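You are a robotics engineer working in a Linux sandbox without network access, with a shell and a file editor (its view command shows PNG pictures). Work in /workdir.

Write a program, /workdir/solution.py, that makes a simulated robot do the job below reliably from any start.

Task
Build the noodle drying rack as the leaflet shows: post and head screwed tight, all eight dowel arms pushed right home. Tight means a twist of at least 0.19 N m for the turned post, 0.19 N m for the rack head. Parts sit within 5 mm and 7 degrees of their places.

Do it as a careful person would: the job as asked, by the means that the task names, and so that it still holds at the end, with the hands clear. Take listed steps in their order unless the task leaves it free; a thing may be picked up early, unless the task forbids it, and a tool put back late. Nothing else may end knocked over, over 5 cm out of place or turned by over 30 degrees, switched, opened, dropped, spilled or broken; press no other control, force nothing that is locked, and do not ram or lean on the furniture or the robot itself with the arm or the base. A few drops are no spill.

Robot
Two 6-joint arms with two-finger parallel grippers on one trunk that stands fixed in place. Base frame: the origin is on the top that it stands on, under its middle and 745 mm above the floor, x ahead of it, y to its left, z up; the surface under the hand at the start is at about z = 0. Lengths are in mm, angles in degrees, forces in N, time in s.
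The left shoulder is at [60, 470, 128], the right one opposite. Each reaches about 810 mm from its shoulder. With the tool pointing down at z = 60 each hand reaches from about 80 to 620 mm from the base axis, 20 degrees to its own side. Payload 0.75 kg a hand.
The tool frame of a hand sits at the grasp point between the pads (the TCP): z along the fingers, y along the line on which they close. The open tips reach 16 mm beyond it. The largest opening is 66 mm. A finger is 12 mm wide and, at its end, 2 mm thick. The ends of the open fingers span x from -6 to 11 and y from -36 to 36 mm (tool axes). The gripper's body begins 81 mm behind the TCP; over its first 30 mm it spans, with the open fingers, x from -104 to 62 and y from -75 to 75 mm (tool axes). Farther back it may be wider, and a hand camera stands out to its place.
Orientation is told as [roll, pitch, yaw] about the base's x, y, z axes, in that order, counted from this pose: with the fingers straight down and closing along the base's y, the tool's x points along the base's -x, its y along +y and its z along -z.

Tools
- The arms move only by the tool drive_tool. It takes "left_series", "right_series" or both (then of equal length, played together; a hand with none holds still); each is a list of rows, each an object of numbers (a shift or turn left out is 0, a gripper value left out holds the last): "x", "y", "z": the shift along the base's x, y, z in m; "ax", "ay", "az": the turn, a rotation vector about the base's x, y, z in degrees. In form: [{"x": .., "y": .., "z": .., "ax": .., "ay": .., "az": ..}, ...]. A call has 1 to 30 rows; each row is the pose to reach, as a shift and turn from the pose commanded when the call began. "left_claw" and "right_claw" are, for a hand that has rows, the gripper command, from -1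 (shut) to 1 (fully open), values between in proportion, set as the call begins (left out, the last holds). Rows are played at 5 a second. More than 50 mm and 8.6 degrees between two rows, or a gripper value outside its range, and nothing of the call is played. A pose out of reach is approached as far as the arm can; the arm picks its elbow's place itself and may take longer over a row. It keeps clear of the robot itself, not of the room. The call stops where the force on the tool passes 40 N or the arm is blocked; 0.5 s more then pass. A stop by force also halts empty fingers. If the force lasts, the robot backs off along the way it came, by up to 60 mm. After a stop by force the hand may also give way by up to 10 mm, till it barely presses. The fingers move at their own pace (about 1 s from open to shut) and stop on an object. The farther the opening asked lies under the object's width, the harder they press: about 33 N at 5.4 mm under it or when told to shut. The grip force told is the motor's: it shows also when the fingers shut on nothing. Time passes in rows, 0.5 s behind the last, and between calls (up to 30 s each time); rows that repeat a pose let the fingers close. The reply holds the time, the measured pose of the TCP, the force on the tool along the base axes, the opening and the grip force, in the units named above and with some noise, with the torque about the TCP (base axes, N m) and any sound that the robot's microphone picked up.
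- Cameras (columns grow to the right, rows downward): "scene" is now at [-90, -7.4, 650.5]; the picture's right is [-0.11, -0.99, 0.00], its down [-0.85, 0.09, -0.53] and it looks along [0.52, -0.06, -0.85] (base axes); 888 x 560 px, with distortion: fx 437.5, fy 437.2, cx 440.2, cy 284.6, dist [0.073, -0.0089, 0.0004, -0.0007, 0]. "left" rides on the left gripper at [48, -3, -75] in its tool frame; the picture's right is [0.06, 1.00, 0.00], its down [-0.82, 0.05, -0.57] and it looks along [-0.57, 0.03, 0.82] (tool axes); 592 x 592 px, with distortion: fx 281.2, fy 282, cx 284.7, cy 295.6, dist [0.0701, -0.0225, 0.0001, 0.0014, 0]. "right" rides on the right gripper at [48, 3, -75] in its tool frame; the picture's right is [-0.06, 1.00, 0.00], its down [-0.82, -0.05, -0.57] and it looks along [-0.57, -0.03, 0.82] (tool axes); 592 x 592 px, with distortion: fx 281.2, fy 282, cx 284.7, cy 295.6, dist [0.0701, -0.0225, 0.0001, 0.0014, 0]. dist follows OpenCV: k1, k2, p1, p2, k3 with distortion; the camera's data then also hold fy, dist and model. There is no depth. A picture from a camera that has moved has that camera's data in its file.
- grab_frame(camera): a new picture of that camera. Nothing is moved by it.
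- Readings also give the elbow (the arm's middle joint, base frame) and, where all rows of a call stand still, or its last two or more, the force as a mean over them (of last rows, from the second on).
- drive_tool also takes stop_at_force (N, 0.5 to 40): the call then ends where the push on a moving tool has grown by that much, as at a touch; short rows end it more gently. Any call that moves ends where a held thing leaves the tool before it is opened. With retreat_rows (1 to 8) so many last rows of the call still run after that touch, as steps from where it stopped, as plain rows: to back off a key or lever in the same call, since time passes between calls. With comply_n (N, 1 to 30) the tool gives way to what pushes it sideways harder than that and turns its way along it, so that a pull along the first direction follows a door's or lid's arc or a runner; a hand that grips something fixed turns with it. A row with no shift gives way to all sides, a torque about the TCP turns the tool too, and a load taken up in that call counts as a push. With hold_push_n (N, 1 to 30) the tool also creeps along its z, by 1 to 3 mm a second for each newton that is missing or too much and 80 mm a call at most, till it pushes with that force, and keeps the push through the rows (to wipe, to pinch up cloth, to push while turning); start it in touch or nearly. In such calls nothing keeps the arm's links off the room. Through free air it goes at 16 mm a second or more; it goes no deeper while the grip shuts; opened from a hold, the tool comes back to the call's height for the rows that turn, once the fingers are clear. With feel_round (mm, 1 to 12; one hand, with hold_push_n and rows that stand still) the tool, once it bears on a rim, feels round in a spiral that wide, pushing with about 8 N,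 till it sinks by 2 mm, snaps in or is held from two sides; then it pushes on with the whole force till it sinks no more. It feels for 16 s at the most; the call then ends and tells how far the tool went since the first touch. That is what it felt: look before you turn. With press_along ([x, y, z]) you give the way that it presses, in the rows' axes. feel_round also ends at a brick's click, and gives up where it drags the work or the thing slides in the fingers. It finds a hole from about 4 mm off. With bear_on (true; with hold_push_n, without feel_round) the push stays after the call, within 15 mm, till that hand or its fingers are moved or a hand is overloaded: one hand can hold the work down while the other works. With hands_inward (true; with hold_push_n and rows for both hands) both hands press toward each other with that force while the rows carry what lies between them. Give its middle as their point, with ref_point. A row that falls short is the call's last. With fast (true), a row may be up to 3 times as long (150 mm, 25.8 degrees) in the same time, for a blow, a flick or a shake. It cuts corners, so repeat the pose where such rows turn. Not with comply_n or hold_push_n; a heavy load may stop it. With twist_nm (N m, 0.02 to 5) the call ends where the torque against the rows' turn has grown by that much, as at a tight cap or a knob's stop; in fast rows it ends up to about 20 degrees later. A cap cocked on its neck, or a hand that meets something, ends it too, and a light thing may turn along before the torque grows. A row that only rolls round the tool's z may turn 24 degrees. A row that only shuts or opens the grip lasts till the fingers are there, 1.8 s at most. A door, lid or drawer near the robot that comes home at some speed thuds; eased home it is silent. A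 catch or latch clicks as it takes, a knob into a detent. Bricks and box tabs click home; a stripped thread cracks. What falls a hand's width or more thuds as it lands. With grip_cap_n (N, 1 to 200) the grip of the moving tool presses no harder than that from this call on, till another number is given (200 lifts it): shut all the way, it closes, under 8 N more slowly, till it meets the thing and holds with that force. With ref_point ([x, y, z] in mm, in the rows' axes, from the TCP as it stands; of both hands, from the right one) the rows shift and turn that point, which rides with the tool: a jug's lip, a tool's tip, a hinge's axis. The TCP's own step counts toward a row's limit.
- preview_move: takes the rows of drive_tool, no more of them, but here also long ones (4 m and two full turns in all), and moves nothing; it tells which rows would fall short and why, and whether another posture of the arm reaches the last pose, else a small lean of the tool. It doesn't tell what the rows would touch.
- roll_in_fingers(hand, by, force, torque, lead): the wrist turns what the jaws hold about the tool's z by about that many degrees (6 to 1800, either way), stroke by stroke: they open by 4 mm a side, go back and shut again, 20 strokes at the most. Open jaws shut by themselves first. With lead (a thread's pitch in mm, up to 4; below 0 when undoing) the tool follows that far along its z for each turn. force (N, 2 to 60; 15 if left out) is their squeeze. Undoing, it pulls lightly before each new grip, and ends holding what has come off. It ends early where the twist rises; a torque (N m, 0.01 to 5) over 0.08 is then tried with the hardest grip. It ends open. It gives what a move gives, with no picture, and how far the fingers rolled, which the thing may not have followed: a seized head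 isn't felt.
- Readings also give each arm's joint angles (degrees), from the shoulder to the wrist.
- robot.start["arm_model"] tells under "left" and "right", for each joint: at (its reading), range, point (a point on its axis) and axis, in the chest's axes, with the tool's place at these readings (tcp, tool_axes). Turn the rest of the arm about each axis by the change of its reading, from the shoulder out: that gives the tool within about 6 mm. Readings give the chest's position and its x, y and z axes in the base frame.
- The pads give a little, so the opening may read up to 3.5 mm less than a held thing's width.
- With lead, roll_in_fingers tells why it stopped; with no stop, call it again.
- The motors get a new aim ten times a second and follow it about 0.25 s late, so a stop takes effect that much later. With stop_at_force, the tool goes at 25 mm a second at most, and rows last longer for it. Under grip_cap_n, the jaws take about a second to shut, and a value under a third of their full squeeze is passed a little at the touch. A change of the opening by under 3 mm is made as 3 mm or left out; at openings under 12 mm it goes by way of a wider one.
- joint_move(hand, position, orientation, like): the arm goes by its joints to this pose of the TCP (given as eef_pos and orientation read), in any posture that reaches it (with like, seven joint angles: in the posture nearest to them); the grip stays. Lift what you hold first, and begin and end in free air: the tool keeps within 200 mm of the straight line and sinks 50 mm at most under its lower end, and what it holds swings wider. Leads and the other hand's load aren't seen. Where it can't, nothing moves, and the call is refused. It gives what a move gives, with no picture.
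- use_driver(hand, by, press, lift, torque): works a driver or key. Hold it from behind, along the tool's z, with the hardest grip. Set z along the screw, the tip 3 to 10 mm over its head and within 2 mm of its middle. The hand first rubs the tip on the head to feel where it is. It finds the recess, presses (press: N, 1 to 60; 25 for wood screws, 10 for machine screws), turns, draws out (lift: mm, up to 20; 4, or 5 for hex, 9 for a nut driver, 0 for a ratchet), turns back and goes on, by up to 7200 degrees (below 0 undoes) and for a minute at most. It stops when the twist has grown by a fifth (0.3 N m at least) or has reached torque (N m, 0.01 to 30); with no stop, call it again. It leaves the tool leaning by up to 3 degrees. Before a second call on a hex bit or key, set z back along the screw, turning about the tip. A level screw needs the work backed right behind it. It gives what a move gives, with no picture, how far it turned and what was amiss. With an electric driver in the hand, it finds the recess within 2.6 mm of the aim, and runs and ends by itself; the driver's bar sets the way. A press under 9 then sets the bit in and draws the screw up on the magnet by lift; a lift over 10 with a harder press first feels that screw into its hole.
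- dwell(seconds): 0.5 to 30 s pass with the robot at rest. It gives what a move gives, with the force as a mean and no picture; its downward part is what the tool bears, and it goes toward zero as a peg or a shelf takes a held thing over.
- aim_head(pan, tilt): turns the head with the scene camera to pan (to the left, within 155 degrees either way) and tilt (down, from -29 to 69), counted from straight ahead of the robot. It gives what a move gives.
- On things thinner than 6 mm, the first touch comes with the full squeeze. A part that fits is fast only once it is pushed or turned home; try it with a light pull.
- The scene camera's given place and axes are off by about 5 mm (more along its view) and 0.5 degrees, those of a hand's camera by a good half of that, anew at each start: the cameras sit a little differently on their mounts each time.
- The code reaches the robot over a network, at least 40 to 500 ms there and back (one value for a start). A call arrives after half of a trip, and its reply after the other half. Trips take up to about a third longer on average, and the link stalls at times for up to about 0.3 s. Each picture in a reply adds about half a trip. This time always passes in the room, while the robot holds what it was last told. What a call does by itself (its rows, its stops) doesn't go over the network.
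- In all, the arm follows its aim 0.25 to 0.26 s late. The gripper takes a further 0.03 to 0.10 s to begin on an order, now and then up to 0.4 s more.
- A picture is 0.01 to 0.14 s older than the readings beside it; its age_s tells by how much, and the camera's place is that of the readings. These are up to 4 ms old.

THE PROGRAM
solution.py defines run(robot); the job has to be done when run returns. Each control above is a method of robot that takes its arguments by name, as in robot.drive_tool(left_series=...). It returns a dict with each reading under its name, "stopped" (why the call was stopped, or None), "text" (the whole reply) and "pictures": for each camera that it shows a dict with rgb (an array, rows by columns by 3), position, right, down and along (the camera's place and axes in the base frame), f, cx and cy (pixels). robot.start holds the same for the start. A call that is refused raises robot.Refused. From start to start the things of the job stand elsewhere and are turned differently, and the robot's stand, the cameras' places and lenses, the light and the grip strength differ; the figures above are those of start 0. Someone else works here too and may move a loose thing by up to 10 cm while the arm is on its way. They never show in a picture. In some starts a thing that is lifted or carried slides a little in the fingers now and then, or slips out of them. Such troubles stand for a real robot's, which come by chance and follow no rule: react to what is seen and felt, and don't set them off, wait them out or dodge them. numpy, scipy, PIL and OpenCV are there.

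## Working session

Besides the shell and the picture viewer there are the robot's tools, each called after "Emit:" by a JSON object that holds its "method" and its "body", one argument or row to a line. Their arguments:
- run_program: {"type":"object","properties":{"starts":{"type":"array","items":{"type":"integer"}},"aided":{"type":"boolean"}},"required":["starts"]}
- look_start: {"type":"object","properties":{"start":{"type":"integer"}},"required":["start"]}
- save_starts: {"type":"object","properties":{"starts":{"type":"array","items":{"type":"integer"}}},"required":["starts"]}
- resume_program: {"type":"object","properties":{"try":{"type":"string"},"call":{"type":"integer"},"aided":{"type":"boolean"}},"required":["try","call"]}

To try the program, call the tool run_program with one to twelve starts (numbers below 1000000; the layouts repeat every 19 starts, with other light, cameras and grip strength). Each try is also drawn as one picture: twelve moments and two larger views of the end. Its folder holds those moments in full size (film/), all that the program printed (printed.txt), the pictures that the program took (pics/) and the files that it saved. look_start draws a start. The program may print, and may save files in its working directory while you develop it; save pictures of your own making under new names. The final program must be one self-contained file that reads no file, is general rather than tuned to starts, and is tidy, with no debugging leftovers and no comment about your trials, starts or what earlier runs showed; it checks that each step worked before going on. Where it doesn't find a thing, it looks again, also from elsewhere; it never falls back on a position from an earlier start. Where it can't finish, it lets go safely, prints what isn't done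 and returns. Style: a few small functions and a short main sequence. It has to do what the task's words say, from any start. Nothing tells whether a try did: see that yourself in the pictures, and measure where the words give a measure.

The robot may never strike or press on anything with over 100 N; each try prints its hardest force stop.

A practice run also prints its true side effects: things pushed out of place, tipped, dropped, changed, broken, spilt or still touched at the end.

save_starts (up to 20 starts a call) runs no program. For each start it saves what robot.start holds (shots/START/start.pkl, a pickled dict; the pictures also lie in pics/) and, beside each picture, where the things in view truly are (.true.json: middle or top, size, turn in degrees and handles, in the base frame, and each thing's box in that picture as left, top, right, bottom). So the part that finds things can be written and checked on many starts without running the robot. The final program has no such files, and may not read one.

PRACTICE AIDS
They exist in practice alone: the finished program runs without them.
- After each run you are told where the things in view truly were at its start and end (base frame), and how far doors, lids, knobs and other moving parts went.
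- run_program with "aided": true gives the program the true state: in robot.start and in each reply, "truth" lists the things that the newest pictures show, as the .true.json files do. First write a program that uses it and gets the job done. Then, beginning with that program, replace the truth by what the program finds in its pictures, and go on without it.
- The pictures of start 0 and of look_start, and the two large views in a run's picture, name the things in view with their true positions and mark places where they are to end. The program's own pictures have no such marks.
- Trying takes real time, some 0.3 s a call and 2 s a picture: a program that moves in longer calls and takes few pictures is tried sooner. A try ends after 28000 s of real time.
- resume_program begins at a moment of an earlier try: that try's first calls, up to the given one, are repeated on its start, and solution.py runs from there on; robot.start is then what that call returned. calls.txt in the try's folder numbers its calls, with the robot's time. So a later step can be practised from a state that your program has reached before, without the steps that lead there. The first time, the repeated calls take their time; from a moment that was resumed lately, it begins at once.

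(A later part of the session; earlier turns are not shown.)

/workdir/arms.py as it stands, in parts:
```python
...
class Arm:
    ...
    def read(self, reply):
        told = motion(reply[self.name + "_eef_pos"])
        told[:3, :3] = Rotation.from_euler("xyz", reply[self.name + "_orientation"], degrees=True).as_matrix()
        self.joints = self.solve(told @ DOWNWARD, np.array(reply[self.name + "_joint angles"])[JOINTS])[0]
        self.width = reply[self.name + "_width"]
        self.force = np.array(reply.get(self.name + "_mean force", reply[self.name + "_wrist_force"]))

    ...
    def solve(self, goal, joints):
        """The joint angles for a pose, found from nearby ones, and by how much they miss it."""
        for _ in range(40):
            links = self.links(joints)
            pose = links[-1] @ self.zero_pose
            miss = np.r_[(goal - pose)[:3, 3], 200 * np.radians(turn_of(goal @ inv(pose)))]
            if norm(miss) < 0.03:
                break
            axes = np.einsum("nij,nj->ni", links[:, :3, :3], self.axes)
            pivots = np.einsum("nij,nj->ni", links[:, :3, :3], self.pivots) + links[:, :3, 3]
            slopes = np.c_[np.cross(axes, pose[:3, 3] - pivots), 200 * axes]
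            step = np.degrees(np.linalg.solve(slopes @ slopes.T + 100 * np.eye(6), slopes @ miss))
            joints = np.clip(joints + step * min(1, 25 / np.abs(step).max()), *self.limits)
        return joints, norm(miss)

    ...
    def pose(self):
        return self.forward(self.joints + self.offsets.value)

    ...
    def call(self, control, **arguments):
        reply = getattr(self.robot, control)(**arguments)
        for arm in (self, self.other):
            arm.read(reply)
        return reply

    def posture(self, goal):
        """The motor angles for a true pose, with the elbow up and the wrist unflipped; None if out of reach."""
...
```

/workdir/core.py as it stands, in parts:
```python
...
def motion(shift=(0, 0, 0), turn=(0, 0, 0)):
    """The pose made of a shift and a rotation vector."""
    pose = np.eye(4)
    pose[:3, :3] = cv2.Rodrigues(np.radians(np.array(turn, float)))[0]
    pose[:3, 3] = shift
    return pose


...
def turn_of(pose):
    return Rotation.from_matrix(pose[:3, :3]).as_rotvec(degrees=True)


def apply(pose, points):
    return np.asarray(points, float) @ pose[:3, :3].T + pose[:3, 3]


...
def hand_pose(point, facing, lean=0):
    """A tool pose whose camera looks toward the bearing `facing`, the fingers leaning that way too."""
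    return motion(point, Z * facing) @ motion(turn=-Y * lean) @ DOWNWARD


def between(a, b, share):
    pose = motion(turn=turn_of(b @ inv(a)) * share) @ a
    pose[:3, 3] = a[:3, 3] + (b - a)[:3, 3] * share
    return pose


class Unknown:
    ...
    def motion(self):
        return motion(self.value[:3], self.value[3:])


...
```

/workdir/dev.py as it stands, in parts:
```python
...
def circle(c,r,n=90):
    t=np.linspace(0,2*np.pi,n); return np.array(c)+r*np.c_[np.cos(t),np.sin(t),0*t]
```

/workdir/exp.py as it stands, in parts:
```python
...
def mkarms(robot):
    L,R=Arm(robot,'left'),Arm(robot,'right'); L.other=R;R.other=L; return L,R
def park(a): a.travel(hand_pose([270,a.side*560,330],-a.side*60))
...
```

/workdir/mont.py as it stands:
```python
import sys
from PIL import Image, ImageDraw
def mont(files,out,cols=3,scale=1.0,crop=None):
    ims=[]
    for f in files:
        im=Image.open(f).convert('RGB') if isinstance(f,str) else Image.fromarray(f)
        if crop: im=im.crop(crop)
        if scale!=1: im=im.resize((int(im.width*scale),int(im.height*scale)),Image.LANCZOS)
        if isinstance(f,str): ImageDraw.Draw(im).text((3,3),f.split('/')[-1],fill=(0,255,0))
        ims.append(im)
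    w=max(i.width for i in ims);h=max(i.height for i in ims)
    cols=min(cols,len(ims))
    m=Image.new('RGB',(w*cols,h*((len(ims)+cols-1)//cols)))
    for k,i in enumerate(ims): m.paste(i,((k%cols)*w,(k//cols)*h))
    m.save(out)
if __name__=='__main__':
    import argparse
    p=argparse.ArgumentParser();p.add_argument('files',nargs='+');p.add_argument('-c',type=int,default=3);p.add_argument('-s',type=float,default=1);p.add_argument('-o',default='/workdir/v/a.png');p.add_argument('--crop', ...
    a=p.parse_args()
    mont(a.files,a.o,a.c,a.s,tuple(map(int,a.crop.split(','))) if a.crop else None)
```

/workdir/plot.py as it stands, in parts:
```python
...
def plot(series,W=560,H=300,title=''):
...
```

```bash
cd /workdir && cat runs/010_start0/printed.txt | cut -c1-330
```

```text
post [401.6 222.2   0.1] 0.5845070422535211
[33.8 12.5 83.6  2.9 85.9 33.5]
  settle left 1 [-0.4  0.3 -0.5]
post [401.6 220.2   0.1] 0.5833333333333334
  settle left 4 [ 0.1 -0.7 -0. ]
grip t 140.2 p [401.9 218.7 176.9] z [-0.1  0.1] F [-6.7  5.  -2.4] T [-0.09, -0.08, -0.04] w 36.5 33.6 roll 34 []
   truth {'name': 'turned post', 'centre': [399.0, 225.0, 95.0], 'yaw': 102.0, 'tilt': 1, 'foot_top_z': [0.0, 190.0]}
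time_s: 140.2
left_eef_pos: [399.3, 227.8, 177.4]
left_orientation: [-1.2, 3.3, -0.4]
left_wrist_force: [-5.6, 4.6, 0.1]
left_mean force: [-6.66, 5.03, -2.35]
left_torque: [-0.09, -0.08, -0.04]
left_width: 36.5
left_grip_force: 33.6
left_joint angles: [34.2, 13.0, 0.0, 82.7, 2.9, 86.3, 33.5]
left_elbow: [164.1, 398.9, 407.0]
right_eef_pos: [273.9, -556.5, 327.9]
right_orientation: [2.0, -2.1, 62.1]
right_wrist_force: [-0.1, 0.5, -0.5]
right_mean force: [-0.36, 0.05, -0.18]
right_torque: [-0.02, -0.06, -0.03]
right_width: 66.0
right_grip_force: 0.0
right_joint angles: [-23.9, -20.0, 0.0, 91.1, 2.3, 110.7, -85.2]
right_elbow: [17.0, -451.0, 429.9]
left joints allow a turn about the tool's z of: [200.0, -140.0]
chest position: [0.1, -0.1, 128.1]
chest axes: [[1.0, 0.0, 0.0], [0.0, 1.0, 0.0], [0.0, 0.0, 1.0]]
head pan, tilt: [-6.1, 58.3]
dict_keys(['stopped', 'text', 'time_s', 'left_eef_pos', 'left_orientation', 'left_wrist_force', 'left_mean force', 'left_torque', 'left_width', 'left_grip_force', 'left_joint angles', 'left_elbow', 'right_eef_pos', 'right_orientation', 'right_wrist_force', 'right_mean force', 'right_torque', 'right_width', 'right_grip_force', 'r
  settle left 1 [ 1.3 -1.7 -2.8]
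[[ -0.3  -1.    0.  263.1]
 [ -1.    0.3  -0.   11.8]
 [  0.   -0.   -1.  216.8]
 [  0.    0.    0.    1. ]] [ 63.9  31.4  46.3   2.8 104.2 138.3]
  settle left 3 [1.2 1.  0.4]
foot [259.    9.5   0.2] 0.6077481840193705
[-0.5 -0.6  2.1  0.4 -0.3 -0. ] 0.8032128514056225
[[ -1.    0.    0.    0.7]
 [  0.    1.   -0.    1.7]
 [ -0.   -0.   -1.  174.7]
 [  0.    0.    0.    1. ]]
  settle left 5 [ 0.3 -0.5  0.6]
above t 154.4 p [260.4  11.  219.8] z [ 0.4 -0.5] F [-4.1  7.8 -4.1] T [-0.25, -0.05, -0.01] w 36.5 33.1 roll 138 []
   truth {'name': 'turned post', 'centre': [263.0, 12.0, 137.0], 'yaw': 176.0, 'tilt': 0, 'foot_top_z': [42.0, 232.0]}
   truth {'name': 'noodle rack foot', 'centre': [260.0, 13.0, 20.0], 'yaw': 165.0, 'tilt': 0, 'foot_top_z': [0.0, 40.0]}
[259.7   9.3  45.1]
down t 156.0 p [257.8  11.4 208.4] z [ 0.6 -1. ] F [  7.1 -12.7  10.6] T [0.43, 0.27, 0.02] w 36.5 32.9 roll 139 []
   truth {'name': 'turned post', 'centre': [260.0, 13.0, 126.0], 'yaw': 176.0, 'tilt': 0, 'foot_top_z': [31.0, 220.0]}
[257.7   8.2  33.7]
roll t 159.7 p [261.1  13.6 206.9] z [1.4 0.5] F [  6.9 -11.9  10.8] T [0.47, 0.03, 0.04] w 36.5 33.2 roll -149 []
   truth {'name': 'turned post', 'centre': [265.0, 15.0, 125.0], 'yaw': -112.0, 'tilt': 0, 'foot_top_z': [30.0, 219.0]}
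   truth {'name': 'noodle rack foot', 'centre': [265.0, 15.0, 20.0], 'yaw': 155.0, 'tilt': 0, 'foot_top_z': [0.0, 40.0]}
open t 160.8 p [259.5  12.1 204.5] z [1.3 0.4] F [ 4.8 -9.4  5.6] T [0.3, 0.01, -0.02] w 50.4 0.1 roll -150 []
   truth {'name': 'turned post', 'centre': [265.0, 15.0, 125.0], 'yaw': -112.0, 'tilt': 0, 'foot_top_z': [30.0, 219.0]}
back t 164.4 p [259.3  10.4 197.3] z [-0.4  1.4] F [  9.5 -19.7   4.5] T [0.23, 0.14, -0.03] w 50.4 0.1 roll 149 []
shut t 165.6 p [261.3  11.3 197.2] z [-0.4  1.4] F [  9.2 -19.1   4.6] T [0.3, -0.09, -0.02] w 34.1 32.9 roll 150 []
   truth {'name': 'turned post', 'centre': [264.0, 16.0, 125.0], 'yaw': -111.0, 'tilt': 0, 'foot_top_z': [30.0, 219.0]}
roll t 169.3 p [264.2  12.6 199.2] z [1.3 3.1] F [ 10.1 -17.6   5.4] T [-0.02, 0.16, 0.06] w 33.8 33.3 roll -149 []
   truth {'name': 'turned post', 'centre': [266.0, 19.0, 128.0], 'yaw': -50.0, 'tilt': 2, 'foot_top_z': [32.0, 224.0]}
   truth {'name': 'noodle rack foot', 'centre': [268.0, 22.0, 24.0], 'yaw': 64.0, 'tilt': 2, 'foot_top_z': [0.0, 48.0]}
open t 170.3 p [261.5  12.  198.9] z [1.2 3.1] F [  7.7 -13.8   3.3] T [0.11, 0.09, 0.07] w 49.9 0.6 roll -149 []
   truth {'name': 'turned post', 'centre': [267.0, 20.0, 124.0], 'yaw': -50.0, 'tilt': 0, 'foot_top_z': [30.0, 219.0]}
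back t 174.0 p [258.7  10.4 196.3] z [-1.   3.5] F [  9.5 -20.6   5.3] T [0.24, 0.22, -0.06] w 49.9 0.0 roll 149 []
shut t 175.2 p [262.   11.6 196.2] z [-1.1  3.5] F [  9.4 -18.3   4. ] T [0.2, -0.08, -0.05] w 33.8 32.9 roll 149 []
   truth {'name': 'turned post', 'centre': [265.0, 22.0, 124.0], 'yaw': -34.0, 'tilt': 0, 'foot_top_z': [30.0, 219.0]}
roll t 178.9 p [263.6  11.7 195.9] z [0.  5.4] F [ 11.2 -18.8   6.2] T [0.07, 0.24, -0.01] w 33.4 33.2 roll -149 []
   truth {'name': 'turned post', 'centre': [261.0, 19.0, 126.0], 'yaw': 29.0, 'tilt': 2, 'foot_top_z': [31.0, 221.0]}
   truth {'name': 'noodle rack foot', 'centre': [262.0, 22.0, 23.0], 'yaw': -26.0, 'tilt': 2, 'foot_top_z': [0.0, 46.0]}
open t 179.9 p [260.    9.9 196.2] z [0.1 5.3] F [  6.7 -13.1   1.7] T [-0.1, -0.15, 0.07] w 50.4 0.0 roll -150 []
   truth {'name': 'turned post', 'centre': [262.0, 21.0, 123.0], 'yaw': 29.0, 'tilt': 0, 'foot_top_z': [29.0, 218.0]}
back t 183.7 p [259.5  10.1 196.9] z [-2.1  5.6] F [ 11.  -21.4   7.3] T [0.27, 0.21, -0.02] w 50.4 0.1 roll 150 []
shut t 184.7 p [258.4   9.9 196.5] z [-2.2  5.6] F [  6.6 -13.5   2.4] T [-0.13, -0.1, -0.03] w 34.1 33.5 roll 150 []
   truth {'name': 'turned post', 'centre': [262.0, 20.0, 123.0], 'yaw': 45.0, 'tilt': 0, 'foot_top_z': [29.0, 218.0]}
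roll t 189.1 p [259.8  10.7 193.5] z [-1.   7.8] F [  9.9 -23.3   3.9] T [0.22, -0.11, 0.06] w 33.6 32.7 roll -150 []
   truth {'name': 'turned post', 'centre': [254.0, 18.0, 124.0], 'yaw': 101.0, 'tilt': 1, 'foot_top_z': [29.0, 219.0]}
   truth {'name': 'noodle rack foot', 'centre': [253.0, 19.0, 22.0], 'yaw': -95.0, 'tilt': 1, 'foot_top_z': [-1.0, 44.0]}
open t 190.1 p [259.7  10.9 195.2] z [-0.8  7.3] F [ 10.3 -22.1   6. ] T [0.22, 0.17, 0.03] w 50.4 0.1 roll -150 []
   truth {'name': 'turned post', 'centre': [252.0, 19.0, 123.0], 'yaw': 101.0, 'tilt': 0, 'foot_top_z': [28.0, 217.0]}
back t 193.9 p [252.9   7.2 211.5] z [-2.   5.4] F [  6.5 -17.2  13.6] T [0.18, -0.07, -0.04] w 50.4 0.0 roll 149 []
shut t 195.5 p [260.9  10.1 211. ] z [-1.9  5.2] F [ 2.4 -4.3  6.2] T [-0.23, -0.55, -0.05] w 34.6 32.8 roll 150 []
   truth {'name': 'turned post', 'centre': [265.0, 25.0, 123.0], 'yaw': -54.0, 'tilt': 0, 'foot_top_z': [29.0, 218.0]}
roll t 199.9 p [267.8  19.1 215.4] z [-1.5  5.8] F [  7.6 -15.3  10.1] T [0.22, 0.18, -0.03] w 0.0 26.3 roll -2 ['stopped in row 8 (left hand): the held thing left the tool; the commanded pose is now the measured one']
   truth {'name': 'turned post', 'centre': [283.0, 3.0, 123.0], 'yaw': -167.0, 'tilt': 0, 'foot_top_z': [28.0, 217.0]}
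   truth {'name': 'noodle rack foot', 'centre': [283.0, 3.0, 20.0], 'yaw': -100.0, 'tilt': 0, 'foot_top_z': [0.0, 40.0]}
```

```bash
cd /workdir && cat > solution.py <<'EOF'
import sys; sys.path.insert(0,'/workdir')
from exp import *
def run(robot):
    L,R=mkarms(robot); a=R; log=[]; rng=np.random.default_rng(0)
    park(L)
    C=[None]
    def rec(r,tag): log.append((tag,C[0].copy(),{k:v for k,v in r.items() if k!='pictures'}))
    def go(T,tag,**o):
        n=int(max(norm((T-C[0])[:3,3])/30,norm(turn_of(T@inv(C[0])))/6)+1); rows=[]
        for i in range(n):
            p=between(C[0],T,(i+1)/n); rows.append(dict(zip(("x","y","z","ax","ay","az"),np.r_[(p-C[0])[:3,3]/1000,turn_of(p@inv(C[0]))].tolist())))
        rows=(rows+rows[-1:]*3)[:30]
        r=a.call('drive_tool',right_series=rows,**o); C[0]=T
        if r['stopped']: print(tag,r['stopped'])
        rec(r,tag+('S' if r['stopped'] else ''))
    C[0]=hand_pose(robot.start['right_eef_pos'],0)
    rec(robot.start,'start')
    for d in (80,0,-80,0): go(hand_pose(robot.start['right_eef_pos'],d),'startroll')
    def jm(T):
        r=a.call('joint_move',hand='right',position=T[:3,3].tolist(),orientation=Rotation.from_matrix((T@inv(DOWNWARD))[:3,:3]).as_euler('xyz',degrees=True).tolist()); C[0]=T; rec(r,'jm')
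    jm(hand_pose([300,-200,250],30))
    for d in (110,30,-50,30): go(hand_pose([300,-200,250],d),'roll')
    for k in range(40):
        T=hand_pose([rng.uniform(150,380),rng.uniform(-350,50),rng.uniform(200,330)],rng.uniform(0,120),rng.uniform(-10,50))
        if a.posture(T) is None: continue
        go(T,'free')
        go(motion(rng.normal(0,5,3))@T,'free')
    go(hand_pose([400,-130,150],90),'free',right_claw=-1)
    for z in (40,25,15,10,5,0,-5,-10,0,10,20,30,60): go(hand_pose([400,-130,z],90),'press')
    pickle.dump((log,{k:v for k,v in robot.start.items()}),open('log.pkl','wb'))
EOF
```

```text
(no output)
```

Emit:
{"method": "run_program", "body": {
  "starts": [0],
  "aided": true
}}

```text
start 0: the program ran to its end; ended at 237 s after 100 calls; force stops 1, the hardest at 52 N; side effects: none; picture: runs/011_start0/film.png
truly, at the start (base frame, mm): noodle rack foot middle [260.0, 13.0, 20.0], turned 165.0 degrees; dowel arm middle [190.0, 326.0, 20.0], turned 6.0 degrees; dowel arm middle [195.0, 283.0, 20.0], turned 6.0 degrees; dowel arm middle [200.0, 241.0, 20.0], turned 6.0 degrees; dowel arm middle [205.0, 196.0, 20.0], turned 6.0 degrees; dowel arm middle [168.0, -180.0, 20.0], turned 1.0 degrees; dowel arm middle [169.0, -223.0, 20.0], turned 1.0 degrees; dowel arm middle [170.0, -266.0, 20.0], turned 1.0 degrees; dowel arm middle [171.0, -309.0, 20.0], turned 1.0 degrees; turned post middle [453.0, 318.0, 23.0], turned 85.0 degrees; rack head middle [327.0, -314.0, 28.0], turned -118.0 degrees; rack leaflet middle [524.0, -404.0, 133.0], turned -90.0 degrees; dowel rest middle [170.0, -246.0, 10.0], turned -89.0 degrees; dowel rest middle [198.0, 261.0, 10.0], turned -84.0 degrees
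truly, at the end (base frame, mm): noodle rack foot middle [260.0, 13.0, 20.0], turned 165.0 degrees; dowel arm middle [190.0, 326.0, 20.0], turned 6.0 degrees; dowel arm middle [195.0, 283.0, 20.0], turned 6.0 degrees; dowel arm middle [200.0, 241.0, 20.0], turned 6.0 degrees; dowel arm middle [205.0, 196.0, 20.0], turned 6.0 degrees; dowel arm middle [168.0, -180.0, 20.0], turned 1.0 degrees; dowel arm middle [169.0, -223.0, 20.0], turned 1.0 degrees; dowel arm middle [170.0, -266.0, 20.0], turned 1.0 degrees; dowel arm middle [171.0, -309.0, 20.0], turned 1.0 degrees; turned post middle [453.0, 318.0, 23.0], turned 85.0 degrees; rack head middle [327.0, -314.0, 28.0], turned -118.0 degrees; dowel rest middle [170.0, -246.0, 10.0], turned -89.0 degrees; rack leaflet middle [524.0, -404.0, 133.0], turned -90.0 degrees; fine semolina bag middle [565.0, 520.0, 85.0], turned -80.0 degrees; dowel rest middle [198.0, 261.0, 10.0], turned -84.0 degrees
press stopped in row 2 (right hand): the force on the tool passed its limit at 52 N (the readings are from after the stop); the commanded pose is now the measured one
```

```bash
cd /workdir && cat > t_k.py <<'EOF'
from exp import *
import types, matplotlib; matplotlib.use('Agg'); import matplotlib.pyplot as plt
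np.set_printoptions(precision=2)
log,start=pickle.load(open('runs/011_start0/log.pkl','rb'))
L,a=mkarms(types.SimpleNamespace(start=start))
def jac(a,q):
    links=a.links(q); pose=links[-1]@a.zero_pose
    axes=np.einsum("nij,nj->ni", links[:, :3, :3], a.axes); piv=np.einsum("nij,nj->ni", links[:, :3, :3], a.pivots) + links[:, :3, 3]
    return np.c_[np.cross(axes,pose[:3,3]-piv)/1000,axes]
D=[];Tq=[];Q=[];tags=[]
for tag,C,r in log:
    a.read(r); qc=a.solve(C,a.joints)[0]; tau=jac(a,a.joints)@np.r_[a.force,r['right_torque']]
    if tag!='free' or len(D)<20: print(tag,r['right_eef_pos'],r['right_orientation'],'dq',qc-a.joints,'tau',tau,a.force)
    if tag.endswith('S'): break
    D.append(qc-a.joints);Tq.append(tau);Q.append(a.joints);tags.append(tag)
D,Tq,Q=map(np.array,(D,Tq,Q)); m=np.array([t in('free','press','roll') for t in tags])
f,ax=plt.subplots(2,3,figsize=(15,9))
for j in range(6):
    ax.flat[j].scatter(D[m,j],Tq[m,j],c=[t=='press' for t in np.array(tags)[m]],cmap='bwr'); ax.flat[j].grid(); p=np.polyfit(D[m,j],Tq[m,j],1); print(j,p,np.std(Tq[m,j]-np.polyval(p,D[m,j])))
f.savefig('v/a.png')
EOF
OMP_NUM_THREADS=1 python3 t_k.py
```

```text
Traceback (most recent call last):
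  File "/workdir/t_k.py", line 2, in <module>
    import types, matplotlib; matplotlib.use('Agg'); import matplotlib.pyplot as plt
    ^^^^^^^^^^^^^^^^^^^^^^^^
ModuleNotFoundError: No module named 'matplotlib'
```

```bash
cd /workdir && cat plot.py | head -40
```

```text
import numpy as np, cv2
def plot(series,W=560,H=300,title=''):
    im=np.full((H,W,3),255,np.uint8); allx=np.concatenate([s[0] for s in series]); ally=np.concatenate([s[1] for s in series])
    x0,x1,y0,y1=allx.min(),allx.max()+1e-9,ally.min(),ally.max()+1e-9
    f=lambda x,y:(int(45+(x-x0)/(x1-x0)*(W-55)),int(H-20-(y-y0)/(y1-y0)*(H-35)))
    for y in np.linspace(y0,y1,5): cv2.line(im,f(x0,y),f(x1,y),(225,225,225)); cv2.putText(im,'%.2f'%y,(0,f(x0,y)[1]),0,.4,(0,0,0))
    for x in np.linspace(x0,x1,5): cv2.putText(im,'%.1f'%x,(f(x,y0)[0]-15,H-4),0,.4,(0,0,0))
    for s,c in zip(series,[(255,0,0),(0,0,255),(0,150,0),(0,0,0),(200,0,200),(0,170,170)]*9):
        P=[f(x,y) for x,y in zip(*s)]; cv2.polylines(im,[np.array(P)],False,c,1,cv2.LINE_AA)
        for p in P: cv2.circle(im,p,2,c,-1)
    cv2.putText(im,title,(60,14),0,.5,(0,0,0)); return im
```

```bash
cd /workdir && python3 - <<'EOF'
import re
s=open('t_k.py').read()
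s=s.replace("import types, matplotlib; matplotlib.use('Agg'); import matplotlib.pyplot as plt","import types; from plot import plot; from mont import mont")
s=s[:s.index("f,ax=plt")]+'''ims=[]
for j in range(6):
    o=np.argsort(D[m,j]); ims.append(plot([(D[m,j][o],Tq[m,j][o])],title=str(j))); p=np.polyfit(D[m,j],Tq[m,j],1); print(j,p*100,np.std(Tq[m,j]-np.polyval(p,D[m,j])))
mont(ims,'v/a.png',3)
'''
open('t_k.py','w').write(s)
EOF
OMP_NUM_THREADS=1 python3 t_k.py
```

```text
start [343.1, -288.3, 265.3] [-0.4, 0.6, 0.1] dq [-0.01 -0.48  0.54  0.01 -0.77  0.1 ] tau [0.07 0.16 0.15 0.1  0.01 0.02] [-0.2  0.2 -0.5]
startroll [343.1, -288.6, 265.4] [0.8, 0.4, 79.7] dq [ 0.19 -0.54  0.62 -0.25 -0.94 -0.14] tau [-0.01  0.34  1.7  -0.    0.68  0.02] [-4.24 -2.7  -3.99]
startroll [343.5, -288.2, 265.1] [-0.5, 0.6, 0.6] dq [-0.04 -0.58  0.62  0.11 -0.8   0.57] tau [ 0.09 -0.08  0.53  0.02  0.19  0.02] [-2.02 -0.9  -1.38]
startroll [343.0, -288.2, 265.2] [-0.7, -0.6, -79.4] dq [-0.2  -0.57  0.62  0.29 -0.92  0.44] tau [ 0.05  0.2   1.56 -0.04  0.68  0.  ] [-4.24 -2.55 -3.51]
startroll [344.0, -287.9, 265.0] [-0.5, 0.5, -0.2] dq [-0.06 -0.64  0.66  0.15 -0.71 -0.24] tau [-0.1  -0.09  0.35 -0.13  0.02  0.01] [-1.22 -1.11 -1.28]
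jm [298.4, -202.8, 244.4] [-0.4, 1.3, 29.8] dq [ 0.12 -0.24 -0.8  -0.03 -0.33 -0.07] tau [-0.31  0.22  2.72 -0.15  2.09  0.06] [-5.4 -7.1 -2.6]
roll [299.3, -201.4, 244.9] [1.0, 0.5, 110.0] dq [ 0.08 -0.4  -0.5  -0.03 -0.22  0.08] tau [0.09 0.05 1.2  0.   1.09 0.01] [-2.84 -2.78 -0.6 ]
roll [300.1, -200.7, 244.7] [-0.2, 1.0, 30.3] dq [ 0.15 -0.53 -0.38 -0.12 -0.1   0.44] tau [ 0.17 -0.53 -1.3  -0.01 -0.35 -0.03] [1.92 2.74 3.38]
roll [299.9, -200.3, 244.3] [-0.9, -0.1, -49.9] dq [ 0.04 -0.48 -0.51 -0.03  0.09  0.13] tau [-0.04 -0.05 -0.64  0.04 -0.13 -0.05] [1.75 1.6  1.83]
roll [299.7, -200.7, 244.4] [-0.3, 0.9, 29.8] dq [ 0.04 -0.43 -0.56 -0.    0.04 -0.16] tau [-0.04  0.18  0.46 -0.1   0.45  0.01] [-0.58 -0.79 -0.1 ]
free [296.3, -242.1, 198.7] [-1.2, -37.9, 2.8] dq [ 0.18 -0.85 -0.19 -0.47  0.04  0.44] tau [ 0.7   0.17 -2.39 -0.33 -1.25  0.04] [3.51 7.34 2.27]
free [296.6, -237.4, 203.5] [-0.7, -38.2, 2.6] dq [ 0.04 -0.11 -0.94 -0.23  0.39  0.05] tau [-0.88  0.46  2.53  0.37  1.08 -0.01] [-1.77 -6.24 -3.76]
free [273.8, 26.0, 299.8] [-1.1, -40.8, 1.1] dq [-0.03 -1.09  0.99 -0.37 -0.74  0.43] tau [-1.83  0.96  2.39  0.18  3.03  0.  ] [ -2.48 -15.34  -7.41]
free [274.0, 23.1, 283.6] [-3.1, -40.7, 2.3] dq [-0.01 -2.35  0.64 -0.19 -0.66  0.36] tau [ 2.94 -0.49 -3.55 -0.13 -4.53  0.  ] [ 3.55 22.98  8.34]
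free [348.0, -135.0, 233.6] [0.1, 9.1, 50.8] dq [ 0.11 -0.02 -1.09 -0.06  0.31  0.16] tau [ 0.03  0.02  1.16  0.13  0.85 -0.02] [-4.09 -4.66 -2.22]
free [353.9, -137.2, 234.0] [0.0, 9.2, 50.7] dq [-0.11 -0.09 -1.26  0.01  0.45 -0.13] tau [ 0.02  1.03  3.04  0.11  2.03 -0.04] [-8.23 -9.34 -5.84]
free [295.8, -194.7, 321.6] [1.4, -30.5, 116.7] dq [-0.13 -1.23  0.05  0.54  0.07 -0.3 ] tau [-0.97  0.16 -2.7   0.25 -2.36  0.05] [8.17 6.17 4.65]
free [297.0, -199.9, 320.9] [1.5, -30.5, 116.6] dq [-0.11 -1.27  0.17  0.54 -0.03 -0.4 ] tau [-0.92  0.43 -2.51  0.17 -2.42  0.01] [8.25 6.23 3.76]
free [182.0, -62.2, 261.8] [-0.3, -18.5, 37.6] dq [ 0.31 -0.16 -0.9  -0.35  0.5   0.46] tau [-0.51  0.9   3.18  0.25  1.72  0.04] [-1.32 -9.19 -5.89]
free [181.7, -58.1, 269.5] [-0.3, -18.5, 37.4] dq [ 0.33 -0.21 -0.79 -0.31  0.41  0.29] tau [-0.5   0.92  3.27  0.24  1.86  0.02] [-1.45 -9.6  -6.09]
press [398.2, -131.4, 36.3] [0.4, 0.4, 89.8] dq [-0.03 -0.24 -0.36 -0.    0.03 -0.23] tau [-0.24 -1.54 -1.03 -0.    0.11  0.03] [1.05 0.44 3.66]
press [398.4, -130.9, 21.9] [0.4, 0.4, 89.9] dq [-0.06 -0.3  -0.13 -0.   -0.14 -0.16] tau [-0.05 -1.65 -1.14  0.09  0.06  0.02] [0.95 0.87 3.81]
press [398.8, -130.7, 16.4] [0.3, 0.3, 89.9] dq [-0.04  0.1   0.12 -0.   -0.64 -0.14] tau [ 0.08 -6.48 -3.91  0.13  0.05  0.05] [ 0.99  1.39 13.88]
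press [398.8, -130.7, 16.4] [0.2, 0.3, 89.9] dq [-0.07  0.58  0.32  0.08 -1.26 -0.2 ] tau [ 0.13 -8.8  -3.88  0.08  1.09 -0.  ] [-2.4  -2.01 20.  ]
press [398.8, -130.8, 16.3] [0.1, 0.2, 89.9] dq [-0.06  1.13  0.4   0.08 -1.74 -0.2 ] tau [  0.15 -11.47  -3.92   0.15   2.21   0.06] [-6.23 -5.62 26.94]
press [398.7, -130.8, 16.3] [0.0, 0.1, 89.9] dq [-0.07  1.69  0.46  0.08 -2.22 -0.2 ] tau [  0.09 -14.87  -4.8    0.09   3.     0.01] [-8.71 -8.42 35.05]
pressS [401.1, -131.6, 16.7] [-0.2, -0.2, 89.7] dq [ 0.23  2.21  0.68 -0.   -2.61 -0.07] tau [-0.03  0.31  1.07 -0.12  0.49 -0.01] [-2.6 -2.7 -0.3]
0 [-42.66  -6.5 ] 0.686648794569176
1 [-170.24 -130.01] 2.1841825758182623
2 [-377.44 -190.13] 2.10661448107627
3 [-11.82   5.52] 0.1819572757980109
4 [-30.82  -9.33] 1.974272752437484
5 [0.47 0.18] 0.03400437364741003
```

```bash
cd /workdir && cat > t_lay.py <<'EOF'
import json,glob,numpy as np,cv2,pickle
from mont import mont
ims=[]
def things(s):
    out={}
    for f in glob.glob(f'shots/{s}/pics/*.true.json'):
        for t in json.load(open(f))['things']: out[(t['name'],tuple(t['centre']))]=t
    return list(out.values())
def rect(t):
    a=np.radians(t['yaw']); u=np.array([np.cos(a),np.sin(a)]); v=np.array([-u[1],u[0]]); c=np.array(t['centre'][:2]); l,w=t['size'][:2]
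    if t['name']=='turned post': l,w=189,40
    return np.array([c+u*l/2*i+v*w/2*j for i,j in((1,1),(1,-1),(-1,-1),(-1,1))])
if __name__=='__main__':
  for s in range(19):
    im=np.full((260,400,3),255,np.uint8); P=lambda p:(int(200-p[1]*.3),int(235-p[0]*.3))
    T=things(s); rests=[rect(t) for t in T if t['name']=='dowel rest' or t['name']=='dowel arm']
    for t in T:
        if t['name'] in('noodle rack foot','rack head'): cv2.circle(im,P(t['centre']),int(t['size'][0]*.15),(180,0,0),1)
        else: cv2.polylines(im,[np.array([P(p) for p in rect(t)])],True,(0,0,0),1)
    best=None
    for x in range(200,330,5):
        for y in range(-150,150,3):
            cl=min(-cv2.pointPolygonTest(r.astype(np.float32),(x,y),True) for r in rests)-95
            if cl<8: continue
            c=max(np.hypot(x-60,y-470)-514,np.hypot(x-60,y+470)-485)
            if best is None or c<best[0]: best=(round(c),x,y,round(cl))
    cv2.circle(im,P(best[1:3]),28,(0,160,0),1)
    for y in(470,-470): cv2.circle(im,P((60,y)),5,(0,0,255),-1)
    cv2.putText(im,str(s)+' '+str(best),(3,255),0,.45,(0,0,0)); ims.append(im)
    st=pickle.load(open(f'shots/{s}/start.pkl','rb')); print(s,best,st['left_orientation'],st['right_orientation'],st['arm_model']['left']['point'][0],st['arm_model']['right']['point'][0],st['chest position'])
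  mont(ims,'v/a.png',4)
EOF
OMP_NUM_THREADS=1 python3 t_lay.py
```

```text
0 (-9, 200, -15, 50) [0.7, 0.5, -0.3] [-0.4, 0.6, 0.1] [60.0, 470.0, -48.0] [60.0, -470.0, -48.0] [0.1, -0.1, 128.1]
1 (14, 200, 9, 9) [0.8, 0.4, -0.4] [-0.6, 0.5, 0.2] [60.0, 470.0, -48.0] [60.0, -470.0, -48.0] [-0.0, 0.0, 128.0]
2 (-9, 200, -15, 98) [0.8, 0.6, -0.3] [-0.5, 0.5, 0.2] [60.0, 470.0, -48.0] [60.0, -470.0, -48.0] [-0.1, 0.0, 127.9]
3 (-9, 200, -15, 57) [0.9, 0.6, -0.4] [-0.6, 0.4, 0.2] [60.0, 470.0, -48.0] [60.0, -470.0, -48.0] [0.1, -0.1, 127.8]
4 (-9, 200, -15, 47) [0.9, 0.4, -0.4] [-0.4, 0.6, 0.0] [60.0, 470.0, -48.0] [60.0, -470.0, -48.0] [-0.0, 0.1, 128.0]
5 (-9, 200, -15, 82) [0.2, 0.8, -0.3] [-0.2, 0.6, 0.0] [60.0, 470.0, -48.0] [60.0, -470.0, -48.0] [0.2, 0.2, 128.1]
6 (-9, 200, -15, 69) [0.8, 0.6, -0.3] [-0.6, 0.5, 0.1] [60.0, 470.0, -48.0] [60.0, -470.0, -48.0] [-0.1, -0.0, 128.2]
7 (-9, 200, -15, 51) [0.8, 0.6, -0.3] [-0.6, 0.4, 0.1] [60.0, 470.0, -48.0] [60.0, -470.0, -48.0] [0.0, 0.1, 128.0]
8 (-9, 200, -15, 29) [0.7, 0.6, -0.4] [-0.6, 0.5, 0.2] [60.0, 470.0, -48.0] [60.0, -470.0, -48.0] [0.0, 0.2, 128.0]
9 (2, 200, -27, 11) [0.1, 0.8, 0.0] [-0.4, 0.6, 0.1] [60.0, 470.0, -48.0] [60.0, -470.0, -48.0] [0.1, -0.1, 128.1]
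10 (-9, 200, -15, 33) [0.8, 0.6, -0.4] [-0.5, 0.7, 0.1] [60.0, 470.0, -48.0] [60.0, -470.0, -48.0] [-0.0, 0.2, 128.1]
11 (-9, 200, -15, 71) [0.7, 0.6, -0.4] [-0.4, 0.7, 0.1] [60.0, 470.0, -48.0] [60.0, -470.0, -48.0] [-0.1, 0.0, 127.9]
12 (-9, 200, -15, 68) [0.8, 0.6, -0.5] [-0.5, 0.6, 0.1] [60.0, 470.0, -48.0] [60.0, -470.0, -48.0] [0.0, 0.1, 128.0]
13 (-9, 200, -15, 44) [0.8, 0.5, -0.4] [-0.6, 0.5, 0.2] [60.0, 470.0, -48.0] [60.0, -470.0, -48.0] [-0.1, 0.1, 128.2]
14 (-9, 200, -15, 69) [0.9, 0.5, -0.4] [-0.5, 0.5, 0.0] [60.0, 470.0, -48.0] [60.0, -470.0, -48.0] [-0.0, 0.0, 127.8]
15 (-9, 200, -15, 17) [0.6, 0.7, -0.2] [-0.7, 0.5, 0.2] [60.0, 470.0, -48.0] [60.0, -470.0, -48.0] [-0.0, -0.0, 128.0]
16 (-9, 200, -15, 15) [0.7, 0.6, -0.4] [-0.5, 0.5, 0.2] [60.0, 470.0, -48.0] [60.0, -470.0, -48.0] [-0.1, 0.1, 128.0]
17 (-9, 200, -15, 60) [0.8, 0.6, -0.4] [-0.5, 0.7, 0.1] [60.0, 470.0, -48.0] [60.0, -470.0, -48.0] [-0.0, 0.1, 127.9]
18 (-9, 200, -15, 90) [0.8, 0.5, -0.4] [-0.5, 0.6, 0.1] [60.0, 470.0, -48.0] [60.0, -470.0, -48.0] [0.1, -0.1, 128.0]
```

View /workdir/v/a.png

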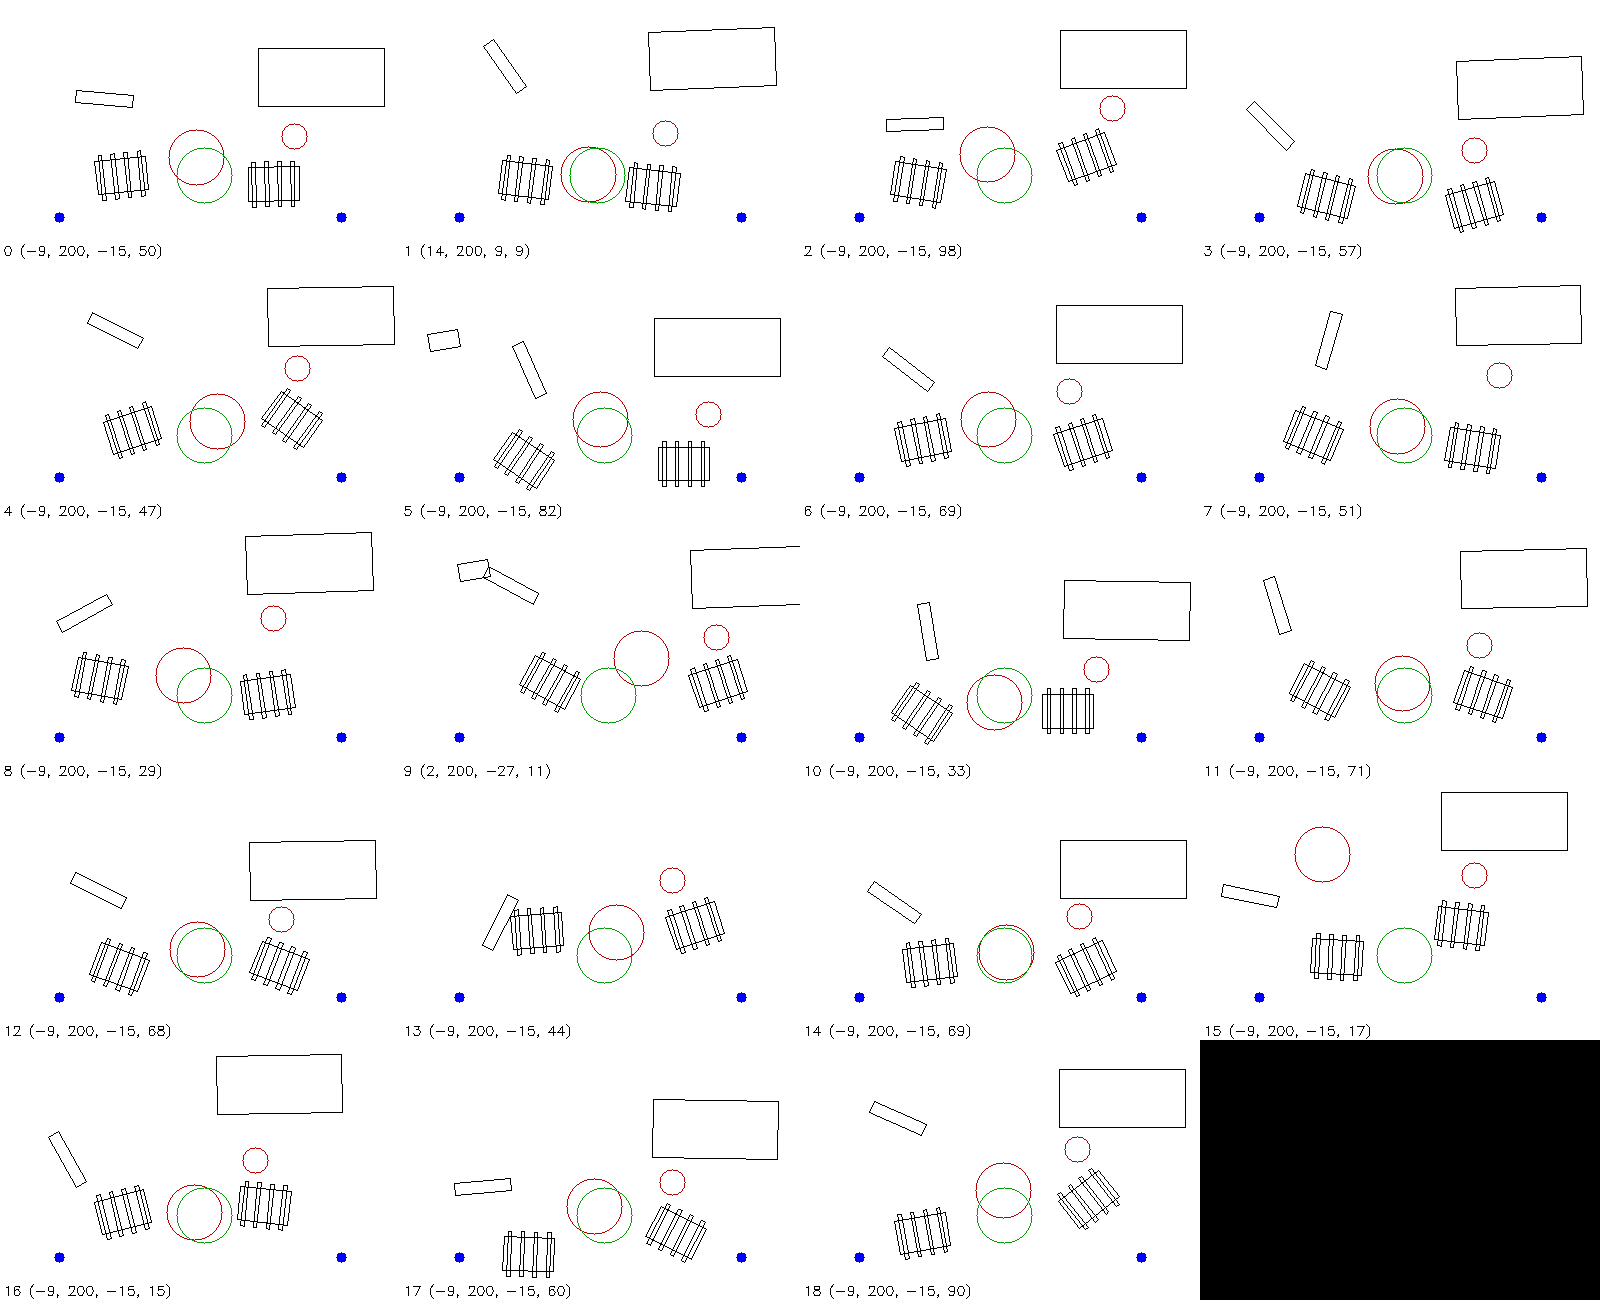

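```bash
cd /workdir && cat > t_k.py <<'EOF'
from exp import *
import types
np.set_printoptions(precision=2)
log,start=pickle.load(open('runs/011_start0/log.pkl','rb'))
L,a=mkarms(types.SimpleNamespace(start=start))
def jac(a,q,back=0):
    links=a.links(q); pose=links[-1]@a.zero_pose
    axes=np.einsum("nij,nj->ni", links[:, :3, :3], a.axes); piv=np.einsum("nij,nj->ni", links[:, :3, :3], a.pivots) + links[:, :3, 3]
    return np.c_[np.cross(axes,apply(pose,-Z*back)-piv)/1000,axes]
rows=[]
for tag,C,r in log:
    if tag.endswith('S'): break
    a.read(r); rows.append((tag,a.joints,a.solve(C,a.joints)[0]-a.joints,a.force,np.array(r['right_torque'])))
free=[r for r in rows if r[0]=='free'][:-1]
for back in (0,100,150,200,250):
    D=[];T=[]
    for p,q in zip(free[::2],free[1::2]):
        J=jac(a,p[1],back); D.append(q[2]-p[2]); T.append(np.r_[(J[:,:3]@(q[3]-p[3]))[:3],(J[:,3:]@(q[4]-p[4]))[3:]])
    D,T=np.array(D),np.array(T); k=(D*T).sum(0)/(D*D).sum(0); print(back,k,(T-k*D).std(0),T.std(0))
# all free, with gravity terms
for back in (200,):
  for j in range(6):
    A=[];b=[]
    for tag,q,d,F,T in free:
        J=jac(a,q,back); t=np.r_[(J[:,:3]@F)[:3],(J[:,3:]@T)[3:]]
        links=a.links(q); g=[jac(a,q,200)[j,2],jac(a,q,50)[j,2]-jac(a,q,200)[j,2]]
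        A.append([t[j],1,*g]); b.append(d[j])
    A,b=np.array(A),np.array(b); x=np.linalg.lstsq(A,b,rcond=1e-4)[0]; print(j,'K',1/x[0],x[1:],(b-A@x).std(),b.std(),A[:,0].std())
EOF
OMP_NUM_THREADS=1 python3 t_k.py
```

```text
0 [-0.55  0.79 -6.45 -0.51 -1.29  0.01] [1.37 1.19 1.96 0.07 0.24 0.04] [1.37 1.32 3.89 0.11 0.42 0.04]
100 [-0.57 -0.93 -4.44 -0.51 -1.29  0.01] [0.75 0.74 1.21 0.07 0.24 0.04] [0.76 1.   2.61 0.11 0.42 0.04]
150 [-0.58 -1.79 -3.43 -0.51 -1.29  0.01] [0.45 0.58 0.89 0.07 0.24 0.04] [0.46 1.4  2.   0.11 0.42 0.04]
200 [-0.59 -2.65 -2.43 -0.51 -1.29  0.01] [0.2  0.51 0.69 0.07 0.24 0.04] [0.22 1.96 1.44 0.11 0.42 0.04]
250 [-0.6  -3.52 -1.42 -0.51 -1.29  0.01] [0.27 0.57 0.72 0.07 0.24 0.04] [0.29 2.57 1.03 0.11 0.42 0.04]
0 K -2.9555440036292766 [-0.02  0.    0.  ] 0.1785880912716703 0.18705929104616106 0.16449061559248718
1 K -2.840954228527186 [0.42 2.47 2.12] 0.20613410725069994 0.58510905329896 1.5561411686619309
2 K -3.645591323426712 [-0.76 -1.19  0.85] 0.386751971021646 0.48040393181758184 1.0436913038099118
3 K -0.545060634030413 [-0.   -0.01  2.25] 0.18163533089834474 0.2888090000474898 0.09261992859699619
4 K -1.8773310240822922 [ 0.05 -0.    0.99] 0.27487846897348145 0.31803769817746524 0.2800161650234883
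5 K 0.9683879092527701 [0.01 0.   0.  ] 0.3140393960784827 0.3160430151416822 0.034407697364307065
```

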